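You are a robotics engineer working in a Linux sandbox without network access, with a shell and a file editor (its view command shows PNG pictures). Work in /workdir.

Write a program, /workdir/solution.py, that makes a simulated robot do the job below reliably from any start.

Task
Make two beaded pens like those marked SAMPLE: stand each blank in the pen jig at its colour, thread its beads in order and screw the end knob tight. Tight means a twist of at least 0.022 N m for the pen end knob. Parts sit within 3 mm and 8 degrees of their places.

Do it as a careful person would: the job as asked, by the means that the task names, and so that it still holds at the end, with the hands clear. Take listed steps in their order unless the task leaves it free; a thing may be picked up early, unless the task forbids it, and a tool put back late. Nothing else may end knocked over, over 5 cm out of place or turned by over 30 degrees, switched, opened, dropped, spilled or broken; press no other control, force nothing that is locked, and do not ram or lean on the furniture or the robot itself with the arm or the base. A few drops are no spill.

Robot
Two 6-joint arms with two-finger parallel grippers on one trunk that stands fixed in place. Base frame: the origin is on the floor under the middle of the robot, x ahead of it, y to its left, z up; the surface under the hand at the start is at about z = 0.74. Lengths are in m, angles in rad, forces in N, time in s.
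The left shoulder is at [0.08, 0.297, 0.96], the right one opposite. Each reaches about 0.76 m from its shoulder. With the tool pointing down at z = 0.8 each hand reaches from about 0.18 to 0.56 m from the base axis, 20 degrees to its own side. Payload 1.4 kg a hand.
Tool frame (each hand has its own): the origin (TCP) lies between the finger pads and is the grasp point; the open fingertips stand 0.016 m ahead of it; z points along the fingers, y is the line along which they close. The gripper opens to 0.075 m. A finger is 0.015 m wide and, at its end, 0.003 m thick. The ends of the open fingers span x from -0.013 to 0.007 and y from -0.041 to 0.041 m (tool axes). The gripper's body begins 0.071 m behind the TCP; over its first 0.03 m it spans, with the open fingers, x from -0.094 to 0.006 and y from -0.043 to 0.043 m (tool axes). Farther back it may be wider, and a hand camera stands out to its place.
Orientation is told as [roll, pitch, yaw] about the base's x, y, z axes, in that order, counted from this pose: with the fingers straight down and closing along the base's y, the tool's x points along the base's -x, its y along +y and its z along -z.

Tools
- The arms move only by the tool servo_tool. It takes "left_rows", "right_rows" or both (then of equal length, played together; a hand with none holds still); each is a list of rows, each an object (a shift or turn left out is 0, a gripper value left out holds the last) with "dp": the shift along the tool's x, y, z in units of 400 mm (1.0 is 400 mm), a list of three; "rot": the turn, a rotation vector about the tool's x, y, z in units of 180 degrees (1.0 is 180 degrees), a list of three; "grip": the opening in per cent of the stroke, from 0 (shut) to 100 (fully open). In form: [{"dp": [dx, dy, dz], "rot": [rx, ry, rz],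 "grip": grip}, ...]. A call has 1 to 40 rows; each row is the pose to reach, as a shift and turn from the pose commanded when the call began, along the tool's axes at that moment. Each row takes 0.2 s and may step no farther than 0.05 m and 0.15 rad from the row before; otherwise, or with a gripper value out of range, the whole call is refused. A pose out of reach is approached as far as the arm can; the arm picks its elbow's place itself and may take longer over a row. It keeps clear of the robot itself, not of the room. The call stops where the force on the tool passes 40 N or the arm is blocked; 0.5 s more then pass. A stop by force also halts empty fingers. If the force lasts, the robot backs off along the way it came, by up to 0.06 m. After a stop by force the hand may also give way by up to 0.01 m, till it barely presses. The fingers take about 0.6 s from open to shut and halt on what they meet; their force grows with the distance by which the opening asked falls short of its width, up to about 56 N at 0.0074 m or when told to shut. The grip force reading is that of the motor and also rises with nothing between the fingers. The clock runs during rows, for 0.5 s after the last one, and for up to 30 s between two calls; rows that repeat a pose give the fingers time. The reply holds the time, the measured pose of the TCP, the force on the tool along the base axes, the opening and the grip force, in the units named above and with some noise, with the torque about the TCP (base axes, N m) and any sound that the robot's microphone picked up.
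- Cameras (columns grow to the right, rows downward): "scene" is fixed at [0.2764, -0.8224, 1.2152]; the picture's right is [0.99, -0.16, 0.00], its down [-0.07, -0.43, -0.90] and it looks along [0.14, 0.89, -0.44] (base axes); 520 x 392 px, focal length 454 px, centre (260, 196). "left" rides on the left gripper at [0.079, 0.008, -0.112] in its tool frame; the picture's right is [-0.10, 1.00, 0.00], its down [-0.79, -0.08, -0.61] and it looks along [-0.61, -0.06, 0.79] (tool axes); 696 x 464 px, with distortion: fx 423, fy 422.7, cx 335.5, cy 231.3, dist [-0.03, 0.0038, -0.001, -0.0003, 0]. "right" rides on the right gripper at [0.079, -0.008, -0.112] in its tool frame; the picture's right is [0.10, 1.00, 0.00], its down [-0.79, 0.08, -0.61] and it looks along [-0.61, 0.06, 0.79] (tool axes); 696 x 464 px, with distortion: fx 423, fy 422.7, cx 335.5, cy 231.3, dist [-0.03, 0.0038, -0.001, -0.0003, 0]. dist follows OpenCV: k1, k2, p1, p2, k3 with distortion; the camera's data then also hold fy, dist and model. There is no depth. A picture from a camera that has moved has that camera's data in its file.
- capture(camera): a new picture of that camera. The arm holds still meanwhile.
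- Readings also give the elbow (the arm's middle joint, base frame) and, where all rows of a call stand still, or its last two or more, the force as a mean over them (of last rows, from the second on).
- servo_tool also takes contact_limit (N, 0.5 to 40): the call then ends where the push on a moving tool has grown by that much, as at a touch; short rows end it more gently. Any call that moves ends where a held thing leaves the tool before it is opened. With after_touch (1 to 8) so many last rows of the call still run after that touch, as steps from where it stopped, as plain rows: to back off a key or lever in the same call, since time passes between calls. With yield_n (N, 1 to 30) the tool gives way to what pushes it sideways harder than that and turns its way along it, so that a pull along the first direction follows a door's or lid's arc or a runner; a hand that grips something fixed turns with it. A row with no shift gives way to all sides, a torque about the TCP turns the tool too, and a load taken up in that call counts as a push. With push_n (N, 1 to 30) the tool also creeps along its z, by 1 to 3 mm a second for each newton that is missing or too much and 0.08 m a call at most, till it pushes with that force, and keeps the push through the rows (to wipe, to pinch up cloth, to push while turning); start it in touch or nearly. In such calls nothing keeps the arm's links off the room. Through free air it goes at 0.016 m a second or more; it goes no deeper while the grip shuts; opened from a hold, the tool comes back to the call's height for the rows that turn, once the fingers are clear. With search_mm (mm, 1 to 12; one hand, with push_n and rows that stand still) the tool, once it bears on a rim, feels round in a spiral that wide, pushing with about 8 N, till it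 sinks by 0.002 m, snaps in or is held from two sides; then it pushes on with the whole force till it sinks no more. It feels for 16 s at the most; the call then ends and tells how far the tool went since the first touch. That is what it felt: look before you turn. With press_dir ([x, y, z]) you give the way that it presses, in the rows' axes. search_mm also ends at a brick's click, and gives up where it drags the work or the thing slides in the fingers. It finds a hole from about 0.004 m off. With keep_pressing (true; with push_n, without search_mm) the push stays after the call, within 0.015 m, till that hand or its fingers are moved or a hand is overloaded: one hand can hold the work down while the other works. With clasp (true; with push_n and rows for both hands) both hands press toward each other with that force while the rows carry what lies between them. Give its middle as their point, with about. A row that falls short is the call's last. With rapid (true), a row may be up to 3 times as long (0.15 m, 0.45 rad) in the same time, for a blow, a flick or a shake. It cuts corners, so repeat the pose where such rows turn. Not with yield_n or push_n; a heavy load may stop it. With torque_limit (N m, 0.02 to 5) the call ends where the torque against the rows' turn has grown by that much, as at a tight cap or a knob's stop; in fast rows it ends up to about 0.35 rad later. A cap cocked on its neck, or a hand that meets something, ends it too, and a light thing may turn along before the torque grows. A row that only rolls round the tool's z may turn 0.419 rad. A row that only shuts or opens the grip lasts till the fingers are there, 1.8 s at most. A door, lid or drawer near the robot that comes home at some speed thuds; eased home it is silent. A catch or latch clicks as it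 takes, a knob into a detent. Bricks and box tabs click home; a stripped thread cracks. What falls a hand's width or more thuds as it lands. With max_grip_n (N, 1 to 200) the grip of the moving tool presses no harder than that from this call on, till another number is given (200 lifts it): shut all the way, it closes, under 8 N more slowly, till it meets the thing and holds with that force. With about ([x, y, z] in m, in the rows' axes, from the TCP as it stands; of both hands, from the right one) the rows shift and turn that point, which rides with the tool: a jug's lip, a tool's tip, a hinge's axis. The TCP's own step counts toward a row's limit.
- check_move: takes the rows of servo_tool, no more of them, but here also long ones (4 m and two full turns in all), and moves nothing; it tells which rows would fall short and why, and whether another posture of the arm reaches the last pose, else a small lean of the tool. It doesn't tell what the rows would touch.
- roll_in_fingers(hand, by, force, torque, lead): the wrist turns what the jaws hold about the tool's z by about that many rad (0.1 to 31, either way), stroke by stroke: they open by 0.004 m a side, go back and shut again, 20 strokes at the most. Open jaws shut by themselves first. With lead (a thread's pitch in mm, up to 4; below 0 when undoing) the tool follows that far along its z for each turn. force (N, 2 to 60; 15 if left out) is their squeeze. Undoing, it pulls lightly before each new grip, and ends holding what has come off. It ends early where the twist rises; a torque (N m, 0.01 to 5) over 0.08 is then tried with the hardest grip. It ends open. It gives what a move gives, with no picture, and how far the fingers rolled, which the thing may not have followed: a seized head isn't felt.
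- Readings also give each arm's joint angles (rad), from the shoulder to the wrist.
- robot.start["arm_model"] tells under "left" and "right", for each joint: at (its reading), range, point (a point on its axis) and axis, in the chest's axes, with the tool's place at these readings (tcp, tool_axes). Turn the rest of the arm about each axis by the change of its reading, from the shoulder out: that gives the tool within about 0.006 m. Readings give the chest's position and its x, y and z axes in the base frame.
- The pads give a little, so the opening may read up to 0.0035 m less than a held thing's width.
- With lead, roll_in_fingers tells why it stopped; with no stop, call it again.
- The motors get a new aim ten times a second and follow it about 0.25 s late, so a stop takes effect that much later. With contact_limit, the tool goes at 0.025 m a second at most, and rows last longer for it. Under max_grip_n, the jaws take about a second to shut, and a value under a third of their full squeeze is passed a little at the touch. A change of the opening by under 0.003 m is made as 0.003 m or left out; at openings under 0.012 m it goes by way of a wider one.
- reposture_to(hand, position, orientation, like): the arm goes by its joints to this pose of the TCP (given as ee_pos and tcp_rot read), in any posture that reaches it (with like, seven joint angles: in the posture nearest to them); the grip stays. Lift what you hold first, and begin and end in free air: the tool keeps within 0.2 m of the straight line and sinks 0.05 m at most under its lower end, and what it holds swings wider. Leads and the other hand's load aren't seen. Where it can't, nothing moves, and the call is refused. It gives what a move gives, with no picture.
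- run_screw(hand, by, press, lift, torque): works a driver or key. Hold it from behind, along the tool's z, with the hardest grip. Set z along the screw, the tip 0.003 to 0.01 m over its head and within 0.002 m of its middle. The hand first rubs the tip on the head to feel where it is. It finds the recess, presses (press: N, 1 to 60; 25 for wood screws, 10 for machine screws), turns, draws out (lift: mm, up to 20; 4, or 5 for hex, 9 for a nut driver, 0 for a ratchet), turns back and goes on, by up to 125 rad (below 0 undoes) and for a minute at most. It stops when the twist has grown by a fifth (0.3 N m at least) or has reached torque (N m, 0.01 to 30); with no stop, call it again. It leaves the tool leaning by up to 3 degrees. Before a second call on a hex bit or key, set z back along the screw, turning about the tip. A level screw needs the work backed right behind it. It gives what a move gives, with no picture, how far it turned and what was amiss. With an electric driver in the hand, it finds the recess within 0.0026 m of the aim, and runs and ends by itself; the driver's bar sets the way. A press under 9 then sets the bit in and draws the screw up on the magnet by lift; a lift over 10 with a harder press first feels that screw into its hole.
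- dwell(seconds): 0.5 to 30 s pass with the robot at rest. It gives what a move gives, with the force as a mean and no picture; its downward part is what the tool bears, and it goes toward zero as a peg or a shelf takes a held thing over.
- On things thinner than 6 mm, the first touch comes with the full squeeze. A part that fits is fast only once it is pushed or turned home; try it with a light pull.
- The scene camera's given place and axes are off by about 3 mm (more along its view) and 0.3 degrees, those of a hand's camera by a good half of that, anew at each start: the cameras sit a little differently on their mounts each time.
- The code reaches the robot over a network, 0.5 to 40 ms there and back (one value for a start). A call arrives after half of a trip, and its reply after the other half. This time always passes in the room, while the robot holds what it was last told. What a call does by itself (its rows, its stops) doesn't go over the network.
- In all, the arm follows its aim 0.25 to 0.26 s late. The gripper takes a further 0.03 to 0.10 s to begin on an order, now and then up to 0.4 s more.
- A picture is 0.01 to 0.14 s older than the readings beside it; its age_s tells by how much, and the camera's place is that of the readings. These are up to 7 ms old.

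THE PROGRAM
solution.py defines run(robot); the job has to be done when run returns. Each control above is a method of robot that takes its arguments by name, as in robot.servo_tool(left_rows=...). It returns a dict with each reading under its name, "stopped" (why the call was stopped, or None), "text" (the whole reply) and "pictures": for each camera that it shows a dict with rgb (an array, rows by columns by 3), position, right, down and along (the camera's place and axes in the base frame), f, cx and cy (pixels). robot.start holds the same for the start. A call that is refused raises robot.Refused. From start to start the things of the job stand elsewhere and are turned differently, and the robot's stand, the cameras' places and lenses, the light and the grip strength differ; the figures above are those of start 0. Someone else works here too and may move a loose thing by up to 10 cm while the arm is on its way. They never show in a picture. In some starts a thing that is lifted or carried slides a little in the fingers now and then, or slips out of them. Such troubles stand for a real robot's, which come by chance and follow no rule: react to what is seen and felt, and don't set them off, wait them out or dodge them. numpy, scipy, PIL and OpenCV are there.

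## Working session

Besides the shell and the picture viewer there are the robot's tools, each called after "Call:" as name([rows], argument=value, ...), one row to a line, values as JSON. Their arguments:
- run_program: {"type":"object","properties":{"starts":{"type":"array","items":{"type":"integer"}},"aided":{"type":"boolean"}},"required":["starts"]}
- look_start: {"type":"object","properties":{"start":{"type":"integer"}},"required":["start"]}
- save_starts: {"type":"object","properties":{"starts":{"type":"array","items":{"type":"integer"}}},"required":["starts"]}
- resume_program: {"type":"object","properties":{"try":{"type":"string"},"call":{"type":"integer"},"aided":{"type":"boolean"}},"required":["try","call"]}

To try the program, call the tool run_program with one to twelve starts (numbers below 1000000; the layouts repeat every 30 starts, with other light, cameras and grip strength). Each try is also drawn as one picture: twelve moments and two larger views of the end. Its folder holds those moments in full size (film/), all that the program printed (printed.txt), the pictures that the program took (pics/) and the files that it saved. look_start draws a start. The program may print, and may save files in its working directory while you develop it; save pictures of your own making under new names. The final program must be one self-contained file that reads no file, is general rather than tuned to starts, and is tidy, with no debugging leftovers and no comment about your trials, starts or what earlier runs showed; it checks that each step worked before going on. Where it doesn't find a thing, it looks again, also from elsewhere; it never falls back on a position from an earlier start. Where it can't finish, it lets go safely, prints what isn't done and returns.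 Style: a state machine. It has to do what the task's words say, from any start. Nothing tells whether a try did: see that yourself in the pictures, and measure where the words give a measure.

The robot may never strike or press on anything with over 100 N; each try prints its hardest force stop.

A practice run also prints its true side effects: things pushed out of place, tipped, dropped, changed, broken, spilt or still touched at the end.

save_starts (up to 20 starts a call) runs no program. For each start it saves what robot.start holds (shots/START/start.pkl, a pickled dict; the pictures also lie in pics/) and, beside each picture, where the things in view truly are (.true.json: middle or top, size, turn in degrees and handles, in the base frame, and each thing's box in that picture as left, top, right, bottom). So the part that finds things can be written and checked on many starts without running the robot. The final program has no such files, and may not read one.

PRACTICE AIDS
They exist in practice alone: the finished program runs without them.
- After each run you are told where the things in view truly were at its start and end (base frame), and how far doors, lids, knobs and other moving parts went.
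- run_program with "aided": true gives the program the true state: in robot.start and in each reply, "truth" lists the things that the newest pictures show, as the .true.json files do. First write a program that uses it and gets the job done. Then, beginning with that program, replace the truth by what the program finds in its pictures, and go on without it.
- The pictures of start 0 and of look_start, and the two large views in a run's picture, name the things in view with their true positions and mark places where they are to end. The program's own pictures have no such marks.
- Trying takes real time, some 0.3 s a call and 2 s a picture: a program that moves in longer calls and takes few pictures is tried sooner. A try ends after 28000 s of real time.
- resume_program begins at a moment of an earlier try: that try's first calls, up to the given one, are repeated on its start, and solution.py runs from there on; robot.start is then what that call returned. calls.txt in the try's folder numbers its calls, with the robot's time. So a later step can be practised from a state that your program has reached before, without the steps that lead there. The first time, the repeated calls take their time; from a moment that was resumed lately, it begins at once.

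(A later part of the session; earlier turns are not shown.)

```bash
cd /workdir && cat src/80_job*
```

```text
# ---------------------------------------------------------------- the job

PATIENCE = 5            # setbacks of one step before its pen is given up
HOVER = 0.0035
SQUEEZE = 18.0
TWIST = 0.035           # N m at which a stroke on the knob ends; tight is 0.022
THREAD_PITCH = 0.5 * MM


class State(enum.Enum):
    SURVEY = 'survey'
    CHOOSE = 'choose'
    INSPECT = 'inspect'
    PICK = 'pick'
    SET_DOWN = 'set_down'
    STAND = 'stand'
    THREAD = 'thread'
    START_KNOB = 'start_knob'
    TIGHTEN = 'tighten'
    RECOVER = 'recover'
    FINISH = 'finish'
    DONE = 'done'


class Job:
    """The state machine. Each state is a method that returns the next state or raises a Setback."""

    def __init__(self, robot):
        self.rig = Rig(robot)
        self.scene = Scene()
        self.planner = Planner(self.rig, self.scene)
        self.state = State.SURVEY
        self.recipes = {}       # what each sample bears, from the collar up
        self.tight = set()
        self.setbacks = collections.Counter()
        self.step = None        # the pen in work, and how many parts it has; -1 before its blank stands
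        self.part = None        # the loose part that is to be picked
        self.hand = None
        self.held = None        # the part in that hand: its pose in tool axes, the end that goes first at -z
        self.facing = None      # the tool's axes for bringing it to the jig
        self.exits = {}         # the shift that takes a hand out of a narrow place
        self.tours = 0

    def advance(self):
        try:
            self.state = getattr(self, self.state.value)()
        except (Setback, self.rig.robot.Refused) as trouble:
            print(f'{self.state.value}: {trouble}')
            self.setbacks[self.step] += 1
            hopeless = self.setbacks[self.step] > PATIENCE + 2 or self.setbacks[None] >= PATIENCE
            self.state = State.DONE if self.state is State.FINISH else State.FINISH if hopeless else State.RECOVER

    # ------------------------------------------------------------ states

    def survey(self):
        """Look the table over with both hands; the first time, also calibrate and read the samples."""
        rig, scene = self.rig, self.scene
        views = self.tour()
        if not self.recipes:
            calibrate(rig.hands, views)
            scene.find_fixtures(views)
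        scene.find_loose(views)
        if not self.recipes:
            self.recipes = {name: scene.read_sample(name, self.look_at(origin + 0.075 * UP, (10, 22), (0.2, 0.25, 0.3)) + views)
                            + [KNOB] for name, origin in scene.samples.items()}
        return State.CHOOSE

    def choose(self):
        """Both blanks come first, then all beads, then the knobs."""
        steps = [(name, len(self.scene.pens[name]) if name in self.scene.pens else -1) for name in BLANKS if name not in self.tight]
        steps = [step for step in steps if self.setbacks[step] < PATIENCE]
        if not steps:
            return State.FINISH

        def urgency(step):
            left = len(self.recipes[step[0]]) - step[1]
            return step[1] >= 0, left <= 1, self.setbacks[step], left

        self.step = min(steps, key=urgency)
        return State.TIGHTEN if self.step[1] == len(self.recipes[self.step[0]]) else State.INSPECT

    def inspect(self):
        """Look closely at the likeliest part till one proves to be of the wanted kind."""
        scene, kind = self.scene, self.wanted
        group = next((group for group in LOOKALIKES if kind in group), (kind,))
        guesses = [part for part in scene.parts if part.kind is kind or part.kind in group and not part.checked]
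        if not guesses:
            raise Setback(f'no {kind.name} is in view')
        guess = max(guesses, key=lambda part: (part.kind is kind, part.quality))
        focus, views = guess.pose.p + 0.02 * UP * (kind.blank and guess.upright), []
        for count in (2, 4):
            views = self.look_at(focus, (40, 28, 55, 70, 82), (0.17, 0.2, 0.24, 0.3), count, views)
            fits = [scene.locate_blank(guess, views)] if kind.blank else [scene.locate(k, guess.pose.p, views) for k in group]
            found = sorted(filter(None, fits), key=lambda part: -part.claim - 0.1 * (part.kind is guess.kind))
            if found and found[0].upright and all(rival.claim < found[0].claim - 0.2 for rival in found[1:]):
                break
        scene.parts.remove(guess)
        if not found:
            if guess.quality > 1.0:
                raise Setback(f'the {guess.kind.name} is no longer where it was')
            return State.INSPECT
        self.part = found[0]
        self.part.checked = True
        scene.parts.append(self.part)
        return State.PICK if self.part.kind is kind else State.INSPECT

    def pick(self):
        rig, scene, part = self.rig, self.scene, self.part
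        grasp = self.planner.grasp(part, self.name)
        if grasp is None:
            raise Setback(f'the fingers cannot get at the {part.kind.name}')
        hand = self.hand = grasp.hand
        self.park(rig.other(hand))
        hold = Pose(np.zeros(3), part.pose.R).inverse() @ grasp.pose
        standing = part.kind.blank and part.upright
        entry = 0.025 * UP - 0.05 * ahead(grasp.pose.R) if standing else 0.05 * UP
        self.go(hand, (part.pose @ hold).shifted(entry), grasp.gap)
        views = [rig.look(hand.name)]
        solids = scene.tall_solids(part)
        self.exits[hand] = entry
        rig.settle(hand, (follow_loose(part, views, solids) @ hold).shifted(0.022 * UP), 0.0015, 0.008, 1)
        views.append(rig.look(hand.name))
        part.pose = follow_loose(part, views, solids)
        rig.settle(hand, part.pose @ hold, 0.0008, 0.012, 4)
        views.append(rig.look(hand.name))
        part.pose = follow_loose(part, views, solids)
        rig.grip(hand, 0, max_grip_n=SQUEEZE)
        if abs(hand.gap + MM - grasp.width) > 0.003:
            rig.grip(hand, grasp.gap)
            raise Setback(f'the fingers did not close on the {part.kind.name} as expected')
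        scene.parts.remove(part)
        seat = squared_up(part.kind, hand.pose.inverse() @ part.pose)
        self.take(Part(part.kind, Pose(seat.p, seat.R @ rot_x(math.pi * (grasp.end > 0)))))
        self.exits[hand] = lift_of(part) * UP
        self.withdraw(hand)
        self.check_hold([rig.look(hand.name)])
        self.facing = self.planner.facing(hand, self.held, self.name)
        if self.facing is None:
            return State.SET_DOWN
        return State.STAND if part.kind.blank else State.START_KNOB if part.kind is KNOB else State.THREAD

    def set_down(self):
        """Rest the held part on the table, to be grasped anew."""
        rig, hand = self.rig, self.hand
        pose, placed = self.planner.set_down(hand, self.held, self.name)
        self.park(rig.other(hand))
        self.go(hand, pose.shifted(0.04 * UP))
        rig.settle(hand, pose.shifted(0.007 * UP), 0.002, tries=2)
        self.exits[hand] = 0.05 * UP
        rig.glide(hand, hand.aim.shifted(-0.009 * UP), step=0.002)
        self.let_go()
        self.scene.parts.append(placed)
        self.setbacks[self.step] += 0.5
        return State.CHOOSE

    def stand(self):
        """Stand the held blank in the jig."""
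        rig, scene, hand, name = self.rig, self.scene, self.hand, self.name
        hole = scene.holes[name]
        depth = JIG_TOP - STANDING - BLANK_FOOT
        posts = self.bring(hole, depth, hole + 0.035 * UP, (25, 38))
        for height in (0.01, 0.007, 0.007):
            rig.settle(hand, self.hover(hole, height), 0.001, tries=4)
            for view in self.watch(posts)[1:]:
                hole = find_marks([RINGS[name]], scene.holes[name], [view], [self.outline], across(view, hole)).pose.p
            if norm((self.foot - hole)[:2]) < 0.002:
                break
        self.exits[hand] = 0.07 * UP
        rig.glide(hand, hand.aim.shifted((hole[2] - self.foot[2] - depth - 0.003) * UP), step=0.004, contact_limit=8)
        if hole[2] - self.foot[2] < depth - 0.015:
            raise Setback(f'the {name} blank did not go into the jig')
        scene.pens[name] = []
        self.exits[hand] = -BACK_OFF * ahead(self.facing) + 0.01 * UP
        self.let_go()
        return self.check_pen()

    def thread(self):
        """Put the held bead on the rod, take it well down and let it slide the rest of the way."""
        hand, beads = self.hand, self.scene.pens[self.name]
        tip = self.put_on(0.0075, 0.004)
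        self.exits[hand] = 0.05 * UP
        self.rig.glide(hand, hand.aim.shifted((tip[2] - self.foot[2] - self.descent) * UP), step=0.004)
        beads.append(self.held.kind)
        self.exits[hand] = -BACK_OFF * ahead(self.facing) + 0.01 * UP
        self.let_go()
        return self.check_pen()

    def start_knob(self):
        """Set the held knob on the rod and turn it till the thread bites, which a light pull proves."""
        rig, scene, hand, name = self.rig, self.scene, self.hand, self.name
        self.put_on(0.0055, 0.0)
        self.park(rig.other(hand))
        centre = (hand.pose @ self.held.pose).p
        yaws = headings_from(hand, hand.aim, centre, Space(scene.tall_solids(name)), self.planner.resting(hand))
        if rig.send({hand: [hand.joints_for(hand.aim.turned(rot_z(yaw), centre), 0) for yaw in yaws]}):
            raise Setback('the knob did not turn')
        seated, top = hand.aim, scene.pens[name][-1]
        below = hand.pose.local(find_marks([top], centre - (0.012 + top.height / 2) * UP, [rig.look(hand.name)], [self.outline]).pose.p)
        low = hand.pose.p[2]
        for _ in range(8):
            if hand.pose.p[2] < low + 0.006:
                rig.glide(hand, hand.aim.shifted(0.004 * UP), step=0.002)
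        view = rig.look(hand.name)
        rise = hand.pose.p[2] - low
        left = find_marks([top], hand.pose.apply(below) - rise / 2 * UP, [view], [self.outline], np.diag([0.3, 0.3, 1.0])).pose.p
        if hand.pose.apply(below)[2] - left[2] > rise / 2:
            self.setbacks[self.step] += 1
            self.withdraw(hand)
            if self.setbacks[self.step] < PATIENCE:
                return State.START_KNOB
            raise Setback('the knob does not take the thread')
        rig.glide(hand, seated, step=0.002)
        scene.pens[name].append(KNOB)
        self.exits[hand] = 0.035 * UP
        self.let_go()
        return State.CHOOSE

    def tighten(self):
        """One hand holds the barrel while the other turns the knob, stroke by stroke, till the twist ends two strokes."""
        rig, scene, name = self.rig, self.scene, self.name
        hand, pitch, first, last, hold = self.planner.screwing(name)
        self.park(hand)
        self.hold_barrel(rig.other(hand), hold)
        top = scene.pens[name][-2]
        marks = [lowered(top, 0.011 + top.height / 2), KNOB]
        centre = scene.on_axis(name, scene.stack_top(name, -1) + 0.011)

        def arc(start, end, rise):
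            yaws = np.linspace(start, end, math.ceil(abs(end - start) / YAW_STEP) + 1)
            return [hand.joints_for(holding(centre + rise * UP, attitude(yaw, pitch)), 0) for yaw in yaws]

        self.go(hand, holding(centre + 0.03 * UP, attitude(last, pitch)), 0.028)
        self.exits[hand] = 0.035 * UP
        views = []
        for start, end in ((last, last), (last, first)):
            rig.send({hand: arc(start, end, 0.03) + arc(end, end, 0.02)})
            views.append(rig.look(hand.name))
        fit = find_marks(marks, centre, views)
        if fit.quality < 0.5:
            raise Setback(f'the knob of the {name} pen is not seen')
        centre, yaw, turned, stops = fit.pose.p, first, 0.0, 0
        while stops < 2:
            if turned > 30 * math.pi:
                raise Setback(f'the knob of the {name} pen does not get tight')
            rig.send({hand: arc(yaw, first, 0.005) + arc(first, first, 0.003) + arc(first, first, 0.001)})
            rig.grip(hand, 0, max_grip_n=10)
            if abs(hand.gap + 0.5 * MM - 2 * KNOB.radius) > 0.002:
                rig.grip(hand, 0.028)
                raise Setback(f'the fingers did not close on the knob of the {name} pen')
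            stopped = rig.send({hand: arc(first, last, 0.001)[1:]}, torque_limit=TWIST)
            yaw = first + wrap(heading(ahead(hand.aim.R)) - first)
            rig.grip(hand, 0.028)
            turned += max(first - yaw, 0.5)
            stops = stops + 1 if stopped and 'torque' in stopped and first - yaw < 0.7 * (first - last) else 0
        self.withdraw(hand)
        self.park(hand)
        rig.grip(rig.other(hand), 0.04)
        self.tight.add(name)
        return State.CHOOSE

    def recover(self):
        """Get the hands free, see what the pen in work still bears, and look the table over again."""
        rig = self.rig
        if self.held and self.hand.gap < 0.002:
            self.take(None)
        for hand in rig.hands:
            if not (self.held and hand is self.hand) and hand.gap < 0.022:
                rig.grip(hand, 0.034)
        for hand in rig.hands:
            self.withdraw(hand)
        if self.held:
            return State.SET_DOWN
        if self.step and self.name in self.scene.pens:
            self.take_stock()
        return State.SURVEY

    def finish(self):
        for hand in self.rig.hands:
            self.withdraw(hand)
        if self.held:
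            self.set_down()
        for hand in self.rig.hands:
            self.park(hand)
        return State.DONE

    def report(self):
        for name in BLANKS:
            if name not in self.scene.pens:
                print(f'Not done: the {name} blank does not stand in the jig.')
            elif name not in self.tight:
                missing = ', '.join(kind.name for kind in self.recipes[name][len(self.scene.pens[name]):])
                print(f'Not done: the {name} pen ' + (f'lacks {missing}.' if missing else 'is not screwed tight.'))
            else:
                print(f'The {name} pen is done.')

    # ------------------------------------------------------------ moving

    @property
    def name(self):
        return self.step[0]

    @property
    def wanted(self):
        name, count = self.step
        return BLANKS[name] if count < 0 else self.recipes[name][count]

    def withdraw(self, hand):
        if hand in self.exits:
            shift = self.exits.pop(hand)
            poses = (hand.aim.shifted(share * shift) for share in np.linspace(0, 1, 8)[1:])
            poses = list(itertools.takewhile(lambda pose: hand.joints_for(pose, 0.01) is not None, poses))
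            stopped = poses and self.rig.glide(hand, *poses)
            if stopped:
                raise Setback(f'the {hand.name} hand was stopped: {stopped}')

    def travel(self, hand, q, gap=None):
        self.withdraw(hand)
        if norm(q - hand.told) > 0.002:
            self.rig.travel(hand, q, self.scene.space(), gap)

    def go(self, hand, pose, gap=None):
        self.travel(hand, hand.reach(pose), gap)

    def park(self, hand):
        self.travel(hand, hand.rest)

    def take(self, part):
        """Note what the working hand holds."""
        self.held = part
        if part is None:
            self.hand.load = np.zeros((0, 4))
        elif part.kind.blank:
            self.hand.load = np.array([(*part.pose.apply(z * UP), 0.006) for z in np.arange(BLANK_FOOT + 0.005, BLANK_TIP, 0.009)])
        else:
            self.hand.load = np.array([(*part.pose.p, norm(part.kind.points).max())])

    def let_go(self):
        self.rig.grip(self.hand, self.hand.gap + 0.015)
        self.take(None)
        self.withdraw(self.hand)

    def hold_barrel(self, hand, hold):
        rig, name = self.rig, self.name
        origin = self.scene.on_axis(name, STANDING)
        entry = -0.045 * ahead(hold.R)
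        self.go(hand, hold.shifted(entry), 0.036)
        seen = find_marks([stub(BLANKS[name])], origin, [rig.look(hand.name)], free=SIDEWAYS).pose.p
        self.exits[hand] = 1.2 * entry
        rig.glide(hand, hold.shifted(seen - origin), step=0.006)
        rig.settle(hand, hold.shifted(seen - origin), 0.001, 0.008, 3)
        rig.grip(hand, 0, max_grip_n=22)
        if abs(hand.gap + MM - 2 * BLANKS[name].radius) > 0.0025:
            raise Setback(f'the fingers did not close on the {name} barrel')

    # ------------------------------------------------------------ looking

    def tour(self):
        """Pictures from both hands along the survey poses, turned a little differently each round."""
        rig = self.rig
        if self.tours:
            for hand in rig.hands:
                self.park(hand)
        turn = (0, 6, -6)[self.tours % 3]
        self.tours += 1

        def stop(hand, index):
            x, y, z, yaw, pitch, roll = SURVEY[(index + 7 * (hand is rig.right)) % len(SURVEY)]
            return hand.solve(Pose(np.array([x, y * hand.side, z]),
                                   attitude(*np.radians([(yaw + turn) * hand.side, pitch, roll * hand.side]))))

        views = []
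        rig.move_together({rig.left: stop(rig.left, 0)}, {rig.left: FULL_GAP})
        for index in range(len(SURVEY)):
            if rig.move_together({hand: stop(hand, index) for hand in rig.hands}, dict.fromkeys(rig.hands, FULL_GAP)):
                raise Setback('a hand was stopped while looking round')
            views += [rig.look(hand.name) for hand in rig.hands]
        return views

    def look_at(self, point, slopes, ranges, count=2, views=()):
        """Pictures of a point from different sides, at these slopes (degrees) and ranges; the first of each is best."""
        rig = self.rig
        views = list(views)

        def merit(sight, reach):
            apart = min([angle_between(sight, point - view.camera.p) for view in views] + [1.2])
            return apart - 4 * reach - 0.8 * abs(math.asin(-sight[2]) - slopes[0] * DEG) if apart > 0.25 else None

        for hand in sorted(rig.hands, key=lambda hand: -hand.side * point[1]):
            self.park(rig.other(hand))
            self.withdraw(hand)
            while len(views) < count:
                posts = rig.viewpoints(hand, point, self.scene.space(), merit, ranges, np.radians(slopes))
                if not self.take_post(hand, posts):
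                    break
                views.append(rig.look(hand.name))
            if len(views) == count:
                break
        if not views:
            raise Setback('there is no place to look from')
        return views

    def take_post(self, hand, posts):
        """Bring a hand to the next of these viewpoints to which there is a way."""
        for q in itertools.islice(posts, 6):
            if self.rig.route(hand, q, self.scene.space(), FULL_GAP):
                self.travel(hand, q, FULL_GAP)
                return True
        return False

    def check_hold(self, views):
        if self.hand.gap < 0.002 or follow_held(self.held, self.hand, views).quality < 0.6 * self.held.kind.least:
            raise Setback(f'the {self.held.kind.name} is not held as it should be')

    def check_pen(self):
        """See with both hands that the last part is where it belongs."""
        views = [self.rig.look(hand.name) for hand in self.rig.hands]
        if not self.scene.shows_part(self.name, len(self.scene.pens[self.name]) - 1, views):
            self.take_stock()
            if len(self.scene.pens.get(self.name, [None] * 99)) != self.step[1] + 1:
                raise Setback(f'the {self.wanted.name} is not on its place')
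        return State.CHOOSE

    def take_stock(self):
        """Look closely at the pen in work and strike out what it does not bear."""
        scene, name = self.scene, self.name
        views = self.look_at(scene.on_axis(name, scene.stack_top(name) - 0.01), (12, 25), (0.19, 0.23, 0.28), 3)
        while name in scene.pens and scene.shows_part(name, len(scene.pens[name]) - 1, views) is False:
            if scene.pens[name]:
                scene.pens[name].pop()
            else:
                del scene.pens[name]

    # ------------------------------------------------------------ lining up

    @property
    def lead(self):
        """The end of the held part that goes first, in tool axes."""
        kind = self.held.kind
        return self.held.pose.apply((BLANK_FOOT if kind.blank else -kind.height / 2) * UP)

    @property
    def foot(self):
        return self.hand.pose.apply(self.lead)

    @property
    def descent(self):
        """How far the hand takes a part down the rod."""
        return min(0.025, TIP - self.scene.stack_top(self.name) - 0.002)

    @property
    def outline(self):
        return (self.hand.pose @ self.held.pose).apply(self.held.kind.points)

    def hover(self, spot, height):
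        """The tool pose at which the held part stands upright this high over a spot."""
        R = swing(self.facing @ self.held.axis, UP) @ self.facing
        return Pose(spot + height * UP - R @ self.lead, R)

    def bring(self, spot, depth, focus, slopes):
        """Carry the held part over a spot and set the other hand to watch it go down by depth. Returns further posts."""
        rig, hand = self.rig, self.hand
        self.go(hand, self.hover(spot, 0.028))
        self.exits[hand] = 0.03 * UP
        tool = self.hover(spot, 0)
        outline = (tool @ self.held.pose).apply(self.held.kind.points)
        rods = [hole - spot for name, hole in self.scene.holes.items() if name != self.name]

        def merit(sight, reach):
            finger = tool.apply(finger_corners(hand.gap, -np.sign(sight @ tool.R[:, 1]), 0, 2))
            sideways = np.cross(unit(level(sight)), UP)
            return (2.5 * min(share_in_view(outline, finger, sight), 0.6) + 2 * min(abs(sideways @ ahead(tool.R)), 0.75)
                    + 25 * min(0.025, *(abs(sideways @ rod) for rod in rods)) - 5 * reach)

        work = [tool.shifted(rise * UP - back * ahead(tool.R))
                for rise, back in ((0, 0), (0.028, 0), (-depth, 0), (0.01 - depth, BACK_OFF))]
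        posts = rig.viewpoints(rig.other(hand), focus, self.scene.space(), merit, (0.2, 0.24, 0.28, 0.34), np.radians(slopes), work)
        self.take_post(rig.other(hand), posts)
        return posts

    def watch(self, posts):
        """The working hand's picture and, if it shows the fingertips, the watching hand's; both correct the held part's pose."""
        rig, hand = self.rig, self.hand
        views = [rig.look(hand.name)]
        for _ in range(3):
            side = rig.look(rig.other(hand).name)
            if side.inside(side.project(hand.pose.p), 20) and register(side, hand, self.outline):
                views.append(side)
                break
            if not self.take_post(rig.other(hand), itertools.islice(posts, 12, None, 4)):
                break
        self.check_hold(views)
        return views

    def put_on(self, dip, least):
        """Line the held part up with the rod and lower it by dip under the tip, of which it must sink least. Returns the tip."""
        rig, scene, hand, name = self.rig, self.scene, self.hand, self.name
        tip = scene.on_axis(name, TIP)
        marks = rod_marks(scene.pens[name], TIP - scene.stack_top(name))
        posts = self.bring(tip, self.descent, tip, (-8, 3, 14, 26))
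        for nudge in (0, 0, 1.2, -1.2, 2.4, -2.4):
            aside = nudge * MM * ahead(self.facing)
            rig.settle(hand, self.hover(tip, 0.013), 0.002, 0.008, 2)
            tip = find_marks(marks, tip, self.watch(posts), [self.outline]).pose.p
            for _ in range(3):
                rig.settle(hand, self.hover(tip + aside, HOVER), 0.0005)
                tip = find_marks(marks, tip, self.watch(posts), [self.outline], np.diag([1, 1, 0.5]), 0.003).pose.p
                if norm((self.foot - tip - aside)[:2]) < 0.0009:
                    break
            if rig.glide(hand, hand.aim.shifted((tip[2] - self.foot[2] - dip) * UP), step=0.002):
                raise Setback(f'the {hand.name} hand was stopped at the rod')
            rod = find_marks(marks, tip, self.watch(posts), [self.outline], SIDEWAYS, 0.005).pose.p
            if tip[2] - self.foot[2] > least and norm((self.foot - rod)[:2]) < 0.0022:
                return tip
            rig.glide(hand, self.hover(tip, 0.022), step=0.005)
        raise Setback(f'the {self.held.kind.name} does not go on the rod')


def run(robot):
    job = Job(robot)
    while job.state is not State.DONE:
        job.advance()
    job.report()
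```

```bash
cd /workdir && cat src/00_head.py src/10_geom.py src/20_arm.py
```

```text
"""Make two beaded pens: stand the blanks in the jig, thread the beads, screw the knobs on.

The arms calibrate themselves from their own pictures, find every part by fitting
its shape to what the cameras show, and line parts up with the rod while one hand
holds the part and the other hand's camera watches from the side.
"""
import collections
import dataclasses
import enum
import itertools
import math
from dataclasses import dataclass

import cv2
import numpy as np
from scipy import ndimage
from scipy.optimize import least_squares
from scipy.sparse.csgraph import shortest_path
from scipy.spatial.distance import cdist
from scipy.spatial.transform import Rotation

MM = 1e-3
DEG = math.pi / 180
UP = np.array([0.0, 0.0, 1.0])
TABLE = 0.74


class Setback(Exception):
    """A step did not work out and has to be tried again or given up."""


# ---------------------------------------------------------------- geometry

def rot_x(a):
    c, s = math.cos(a), math.sin(a)
    return np.array([[1, 0, 0], [0, c, -s], [0, s, c]])


def rot_y(a):
    c, s = math.cos(a), math.sin(a)
    return np.array([[c, 0, s], [0, 1, 0], [-s, 0, c]])


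def rot_z(a):
    c, s = math.cos(a), math.sin(a)
    return np.array([[c, -s, 0], [s, c, 0], [0, 0, 1]])


def rot_exp(vector):
    return cv2.Rodrigues(np.asarray(vector, float))[0]


def rot_log(matrix):
    return Rotation.from_matrix(matrix).as_rotvec()


def norm(v):
    return np.linalg.norm(v, axis=-1)


def unit(v):
    v = np.asarray(v, float)
    return v / np.maximum(norm(v), 1e-12)[..., None]


def angle_between(a, b):
    return math.acos(np.clip(unit(a) @ unit(b), -1, 1))


def swing(a, b):
    """The smallest rotation that takes direction a to direction b."""
    axis = np.cross(a, b)
    if norm(axis) < 1e-9:
        axis = np.cross(a, [0.3, 0.5, 0.8])
    return rot_exp(unit(axis) * angle_between(a, b))


def wrap(a):
    return (a + math.pi) % (2 * math.pi) - math.pi


def level(v):
    return np.array([v[0], v[1], 0.0])


def heading(v):
    return math.atan2(v[1], v[0])


def intersect(origins, directions):
    """The point nearest to a bundle of rays."""
    d = unit(directions)
    across = np.eye(3) - d[:, :, None] * d[:, None, :]
    return np.linalg.solve(across.sum(0) + 1e-9 * np.eye(3), np.einsum('nij,nj->i', across, origins))


@dataclass
class Pose:
    p: np.ndarray
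    R: np.ndarray

    def __matmul__(self, other):
        return Pose(self.p + self.R @ other.p, self.R @ other.R)

    def inverse(self):
        return Pose(-self.R.T @ self.p, self.R.T)

    def apply(self, points):
        return np.asarray(points) @ self.R.T + self.p

    def local(self, points):
        return (np.asarray(points) - self.p) @ self.R

    def shifted(self, shift):
        return Pose(self.p + shift, self.R)

    def turned(self, R, about):
        return Pose(about + R @ (self.p - about), R @ self.R)

    def toward(self, other, t):
        return Pose(self.p + t * (other.p - self.p), self.R @ rot_exp(t * rot_log(self.R.T @ other.R)))


FINGERS_DOWN = np.diag([-1.0, 1.0, -1.0])


def attitude(yaw, pitch, roll=0.0):
    """Tool axes for fingers that point down, raised by pitch toward the heading yaw."""
    return rot_z(yaw) @ rot_y(-pitch) @ rot_x(roll) @ FINGERS_DOWN


# ---------------------------------------------------------------- arm model

JOINT_LOW = np.array([-2.583, -1.536, 0.26, -1.536, 0.035, -2.059])
JOINT_HIGH = np.array([3.019, 2.059, 3.054, 1.536, 3.107, 2.059])
UPPER_ARM = 0.264
FOREARM = np.array([-0.06, 0.0, 0.245])
WRIST_LINK = 0.074
WRIST_TO_TCP = np.array([0.044, 0.0, 0.1663])
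JOINT_SAG = np.array([0.0, 0.04, 0.04, 0.45, 0.55, 0.0]) * DEG      # per N m of gravity load
JOINT_PLAY = np.array([0.11, 0.0, 0.0, 0.09, 0.09, 0.0]) * DEG
CAMERA_TURN = {'left': [-0.49604, -0.54753, 1.60175], 'right': [-0.53352, -0.48400, 1.41570]}
FULL_GAP = 0.075
FINGER_TIP = 0.0153
GRIP = np.array([0.001, 0.0, 0.0095])       # where a held part sits between the pads
# Sections through a finger in tool axes: z, x of the back edge, x of the front edge, thickness.
FINGER_SECTIONS = np.array([[FINGER_TIP, -0.0058, 0.006, 0.0028], [-0.011, -0.0262, 0.006, 0.0073],
                            [-0.035, -0.050, 0.007, 0.022], [-0.052, -0.094, 0.007, 0.035],
                            [-0.062, -0.094, 0.007, 0.035]])


def finger_corners(gap, sign, first=0, last=None):
    return np.array([[x, sign * (gap / 2 + y), z] for z, back, front, thick in FINGER_SECTIONS[first:last]
                     for x in (back, front) for y in (0, thick)])


def finger_spheres():
    """Spheres (x, y from the pad, z, radius) that fill one finger."""
    spheres = []
    for z in (0.0141, 0.0115, 0.0085, 0.005, 0.001, -0.0035, -0.009, -0.015, -0.022, -0.031, -0.042, -0.054):
        back, front, thick = (np.interp(-z, -FINGER_SECTIONS[:, 0], FINGER_SECTIONS[:, i]) for i in (1, 2, 3))
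        radius = min(thick / 2, 0.009)
        count = math.ceil((front - back - 2 * radius) / (1.8 * radius)) + 1
        for x in np.linspace(back + radius, front - radius, count):
            spheres += [(x, y, z, radius) for y in {radius, thick - radius}]
    return np.array(spheres)


FINGER_SPHERES = finger_spheres()
BODY_SPHERES = np.array([(x, y, -0.075, 0.016) for x in (-0.08, -0.055, -0.03, -0.005) for y in (-0.035, 0, 0.035)]
                        + [(-0.044, 0, z, 0.032) for z in (-0.11, -0.14, -0.17)]
                        + [(x, 0, -0.12, 0.01) for x in (0.0, 0.02, 0.04, 0.06)])


class Hand:
    """One arm: its kinematics, its calibration and what it was last told and last read."""

    def __init__(self, name, chest):
        self.name = name
        self.side = 1 if name == 'left' else -1
        self.base = np.array([0.06, 0.3 * self.side, 0.0]) + chest
        self.tool_at_zero = np.array([[1.0, 0, 0], [0, 0, -self.side], [0, self.side, 0]])
        self.mount = Pose(np.array([0.079, 0.0078 * self.side, -0.1124]), rot_exp(CAMERA_TURN[name]))
        self.offsets = np.zeros(6)      # true minus read zero of each joint
        self.shift = np.zeros(3)        # true minus read place of the whole arm
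        self.gain = np.ones(3)          # takes the colour cast out of its camera's pictures
        self.lag = 0.0          # the side of its play on which the first joint rests
        self.told = None        # commanded joint angles
        self.read = None        # joint angles that the motors report
        self.gap = FULL_GAP
        self.rest = self.solve(Pose(np.array([0.29, 0.33 * self.side, 1.0]), attitude(0, 0.3)))
        self.load = np.zeros((0, 4))    # spheres, in tool axes, around what the fingers hold

    def chain(self, q):
        """The tool pose, and a point on and the direction of each joint's axis."""
        plane = rot_z(-self.side * q[0])
        link = plane @ rot_y(q[1] + q[2] + q[3])
        shoulder = self.base + 0.02 * plane[:, 0]
        elbow = shoulder + plane @ rot_y(q[1])[:, 2] * UPPER_ARM
        knuckle = elbow + plane @ rot_y(q[1] + q[2]) @ FOREARM
        wrist = knuckle + link[:, 2] * WRIST_LINK
        flange = link @ rot_x(-self.side * q[4])
        R = flange @ rot_y(q[5]) @ self.tool_at_zero
        points = np.array([self.base, shoulder, elbow, knuckle, wrist, wrist])
        axes = np.array([-self.side * UP, *[plane[:, 1]] * 3, -self.side * link[:, 0], flange[:, 1]])
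        return Pose(wrist + R @ WRIST_TO_TCP, R), points, axes

    def solve(self, pose):
        """Joint angles of the ideal arm for a tool pose; None out of reach."""
        wrist = pose.p - pose.R @ WRIST_TO_TCP - self.base
        azimuth = heading(wrist)
        R = rot_z(-azimuth) @ pose.R
        yaw = math.acos(min(1.0, max(-1.0, -self.side * R[1, 2])))
        pitch = (math.atan2(R[0, 2], R[2, 2]) + 1) % (2 * math.pi) - 1
        out = math.hypot(wrist[0], wrist[1]) - 0.02 - WRIST_LINK * math.sin(pitch)
        high = wrist[2] - WRIST_LINK * math.cos(pitch)
        forearm = math.hypot(FOREARM[0], FOREARM[2])
        cosine = (out ** 2 + high ** 2 - UPPER_ARM ** 2 - forearm ** 2) / (2 * UPPER_ARM * forearm)
        if abs(cosine) > 1:
            return None
        bend = math.acos(cosine)
        shoulder = math.atan2(out, high) - math.atan2(forearm * math.sin(bend), UPPER_ARM + forearm * cosine)
        elbow = bend - math.atan2(FOREARM[0], FOREARM[2])
        rest = (rot_y(pitch) @ rot_x(-self.side * yaw)).T @ R @ self.tool_at_zero.T
        return np.array([-self.side * azimuth, shoulder, elbow, pitch - shoulder - elbow, yaw,
                         math.atan2(rest[0, 2], rest[0, 0])])

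    def error(self, q):
        """True minus read joint angles: the zero offsets and the give under gravity."""
        tool, points, axes = self.chain(q)
        masses = np.array([1.3, 1.0, 0.45, 1.1])
        centres = np.array([points[1:3].mean(0), points[2:4].mean(0), points[3:5].mean(0),
                            points[4] + 0.058 * tool.R[:, 2]])
        load = np.zeros(6)
        for j in range(1, 5):
            lever = masses[j - 1:] @ (centres[j - 1:] - points[j])
            load[j] = 9.81 * (axes[j, 1] * lever[0] - axes[j, 0] * lever[1])
        return self.offsets + JOINT_SAG * load + JOINT_PLAY * np.tanh(load / 0.05)

    def true_joints(self, q, lag=0.0):
        true = q + self.error(q)
        true[0] -= lag * JOINT_PLAY[0]
        return true

    def pose_at(self, q, lag=0.0):
        return self.chain(self.true_joints(q, lag))[0].shifted(self.shift)

    @property
    def pose(self):
        return self.pose_at(self.read, self.lag)

    @property
    def aim(self):
        return self.pose_at(self.told)

    def joints_for(self, pose, margin=0.03):
        """The joint angles to command so that the tool truly gets there; None out of reach."""
        q = self.solve(pose.shifted(-self.shift))
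        if q is None:
            return None
        q = q - self.error(q)
        return q if self.freedom(q) > margin else None

    def reach(self, pose):
        """Like joints_for, but at the end of a joint's range the tool may lean a little about its grip."""
        q = self.joints_for(pose, 0.015)
        if q is not None:
            return q

        def miss(q):
            tool = self.pose_at(q)
            return np.r_[(tool.apply(GRIP) - pose.apply(GRIP)) / (0.3 * MM), rot_log(tool.R.T @ pose.R) / (8 * DEG)]

        bounds = JOINT_LOW + 0.015, JOINT_HIGH - 0.015
        guess = self.solve(pose)
        fit = least_squares(miss, np.clip(self.told if guess is None else guess, *bounds), bounds=bounds, max_nfev=60)
        if norm(fit.fun) > 1:
            raise Setback(f'out of reach for the {self.name} hand')
        return fit.x

    @staticmethod
    def freedom(q):
        return min((q - JOINT_LOW).min(), (JOINT_HIGH - q).min())

    def tool_spheres(self, gap):
        fingers = [(FINGER_SPHERES + [0, gap / 2, 0, 0]) * [1, sign, 1, 1] for sign in (-1, 1)]
        camera = np.r_[self.mount.apply([0, 0, -0.012]), 0.018]
        return np.vstack([*fingers, BODY_SPHERES, camera])

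    def spheres(self, q, gap, loaded=False):
        """Spheres (x, y, z, radius) around fingers, gripper, camera and arm at commanded angles q."""
        tool, points, axes = self.chain(self.true_joints(q))
        local = np.vstack([self.tool_spheres(gap), self.load[:loaded * len(self.load)]])
        motor = -self.side * axes[4]
        links = [(*(points[4] + d * motor), 0.037) for d in (0.045, 0.07)]
        for a, b, count, radius in ((4, 3, 3, 0.04), (3, 2, 8, 0.045), (2, 1, 6, 0.05)):
            links += [(*point, radius) for point in np.linspace(points[a], points[b], count)[1:]]
        return np.vstack([np.c_[tool.apply(local[:, :3]), local[:, 3]], links]) + np.r_[self.shift, 0]


@dataclass
class Solid:
    """An upright box, grown sideways by a radius; with no length and width it is a cylinder."""
    x: float
    y: float
    low: float
    high: float
    radius: float = 0.0
    length: float = 0.0
    width: float = 0.0
    yaw: float = 0.0

    @classmethod
    def around(cls, points):
        (x, y), (length, width), degrees = cv2.minAreaRect(np.float32(points[:, :2]))
        return cls(x, y, points[:, 2].min(), points[:, 2].max(), 0.0, length, width, degrees * DEG)

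    @property
    def frame(self):
        return Pose(np.array([self.x, self.y, (self.low + self.high) / 2]), rot_z(self.yaw))

    @property
    def halves(self):
        return np.array([self.length / 2 + self.radius, self.width / 2 + self.radius, (self.high - self.low) / 2])

    @property
    def corners(self):
        return self.frame.apply(np.array(list(itertools.product((-1, 1), repeat=3))) * self.halves)

    def may_hide(self, point, eye):
        """False where the point and the eye lie outside the same face."""
        a, b = self.frame.local([point, eye])
        return not ((np.minimum(abs(a), abs(b)) > self.halves) & (a * b > 0)).any()


class Space:
    """The table and the solids on it."""

    def __init__(self, solids=()):
        rows = [(s.x, s.y, s.low, s.high, s.radius, s.length / 2, s.width / 2, s.yaw) for s in solids]
        self.solids = np.array(rows).reshape(-1, 8)

    def distances(self, spheres):
        """How far each sphere is from each solid."""
        x, y, low, high, radius, length, width, yaw = self.solids.T
        dx, dy, z = spheres[:, :1] - x, spheres[:, 1:2] - y, spheres[:, 2:3]
        along, across = abs(dx * np.cos(yaw) + dy * np.sin(yaw)) - length, abs(dy * np.cos(yaw) - dx * np.sin(yaw)) - width
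        side = np.hypot(np.maximum(along, 0), np.maximum(across, 0)) + np.minimum(np.maximum(along, across), 0) - radius
        over = np.maximum(z - high, low - z)
        return np.hypot(np.maximum(side, 0), np.maximum(over, 0)) + np.minimum(np.maximum(side, over), 0) - spheres[:, 3:]

    def clearance(self, spheres, table=True):
        floor = (spheres[:, 2] - spheres[:, 3]).min() - TABLE if table else 1.0
        return min(floor, self.distances(spheres).min(initial=1.0))


def separation(a, b):
    """The smallest gap between two sets of spheres."""
    return (cdist(a[:, :3], b[:, :3]) - a[:, 3:] - b[:, 3]).min()
```

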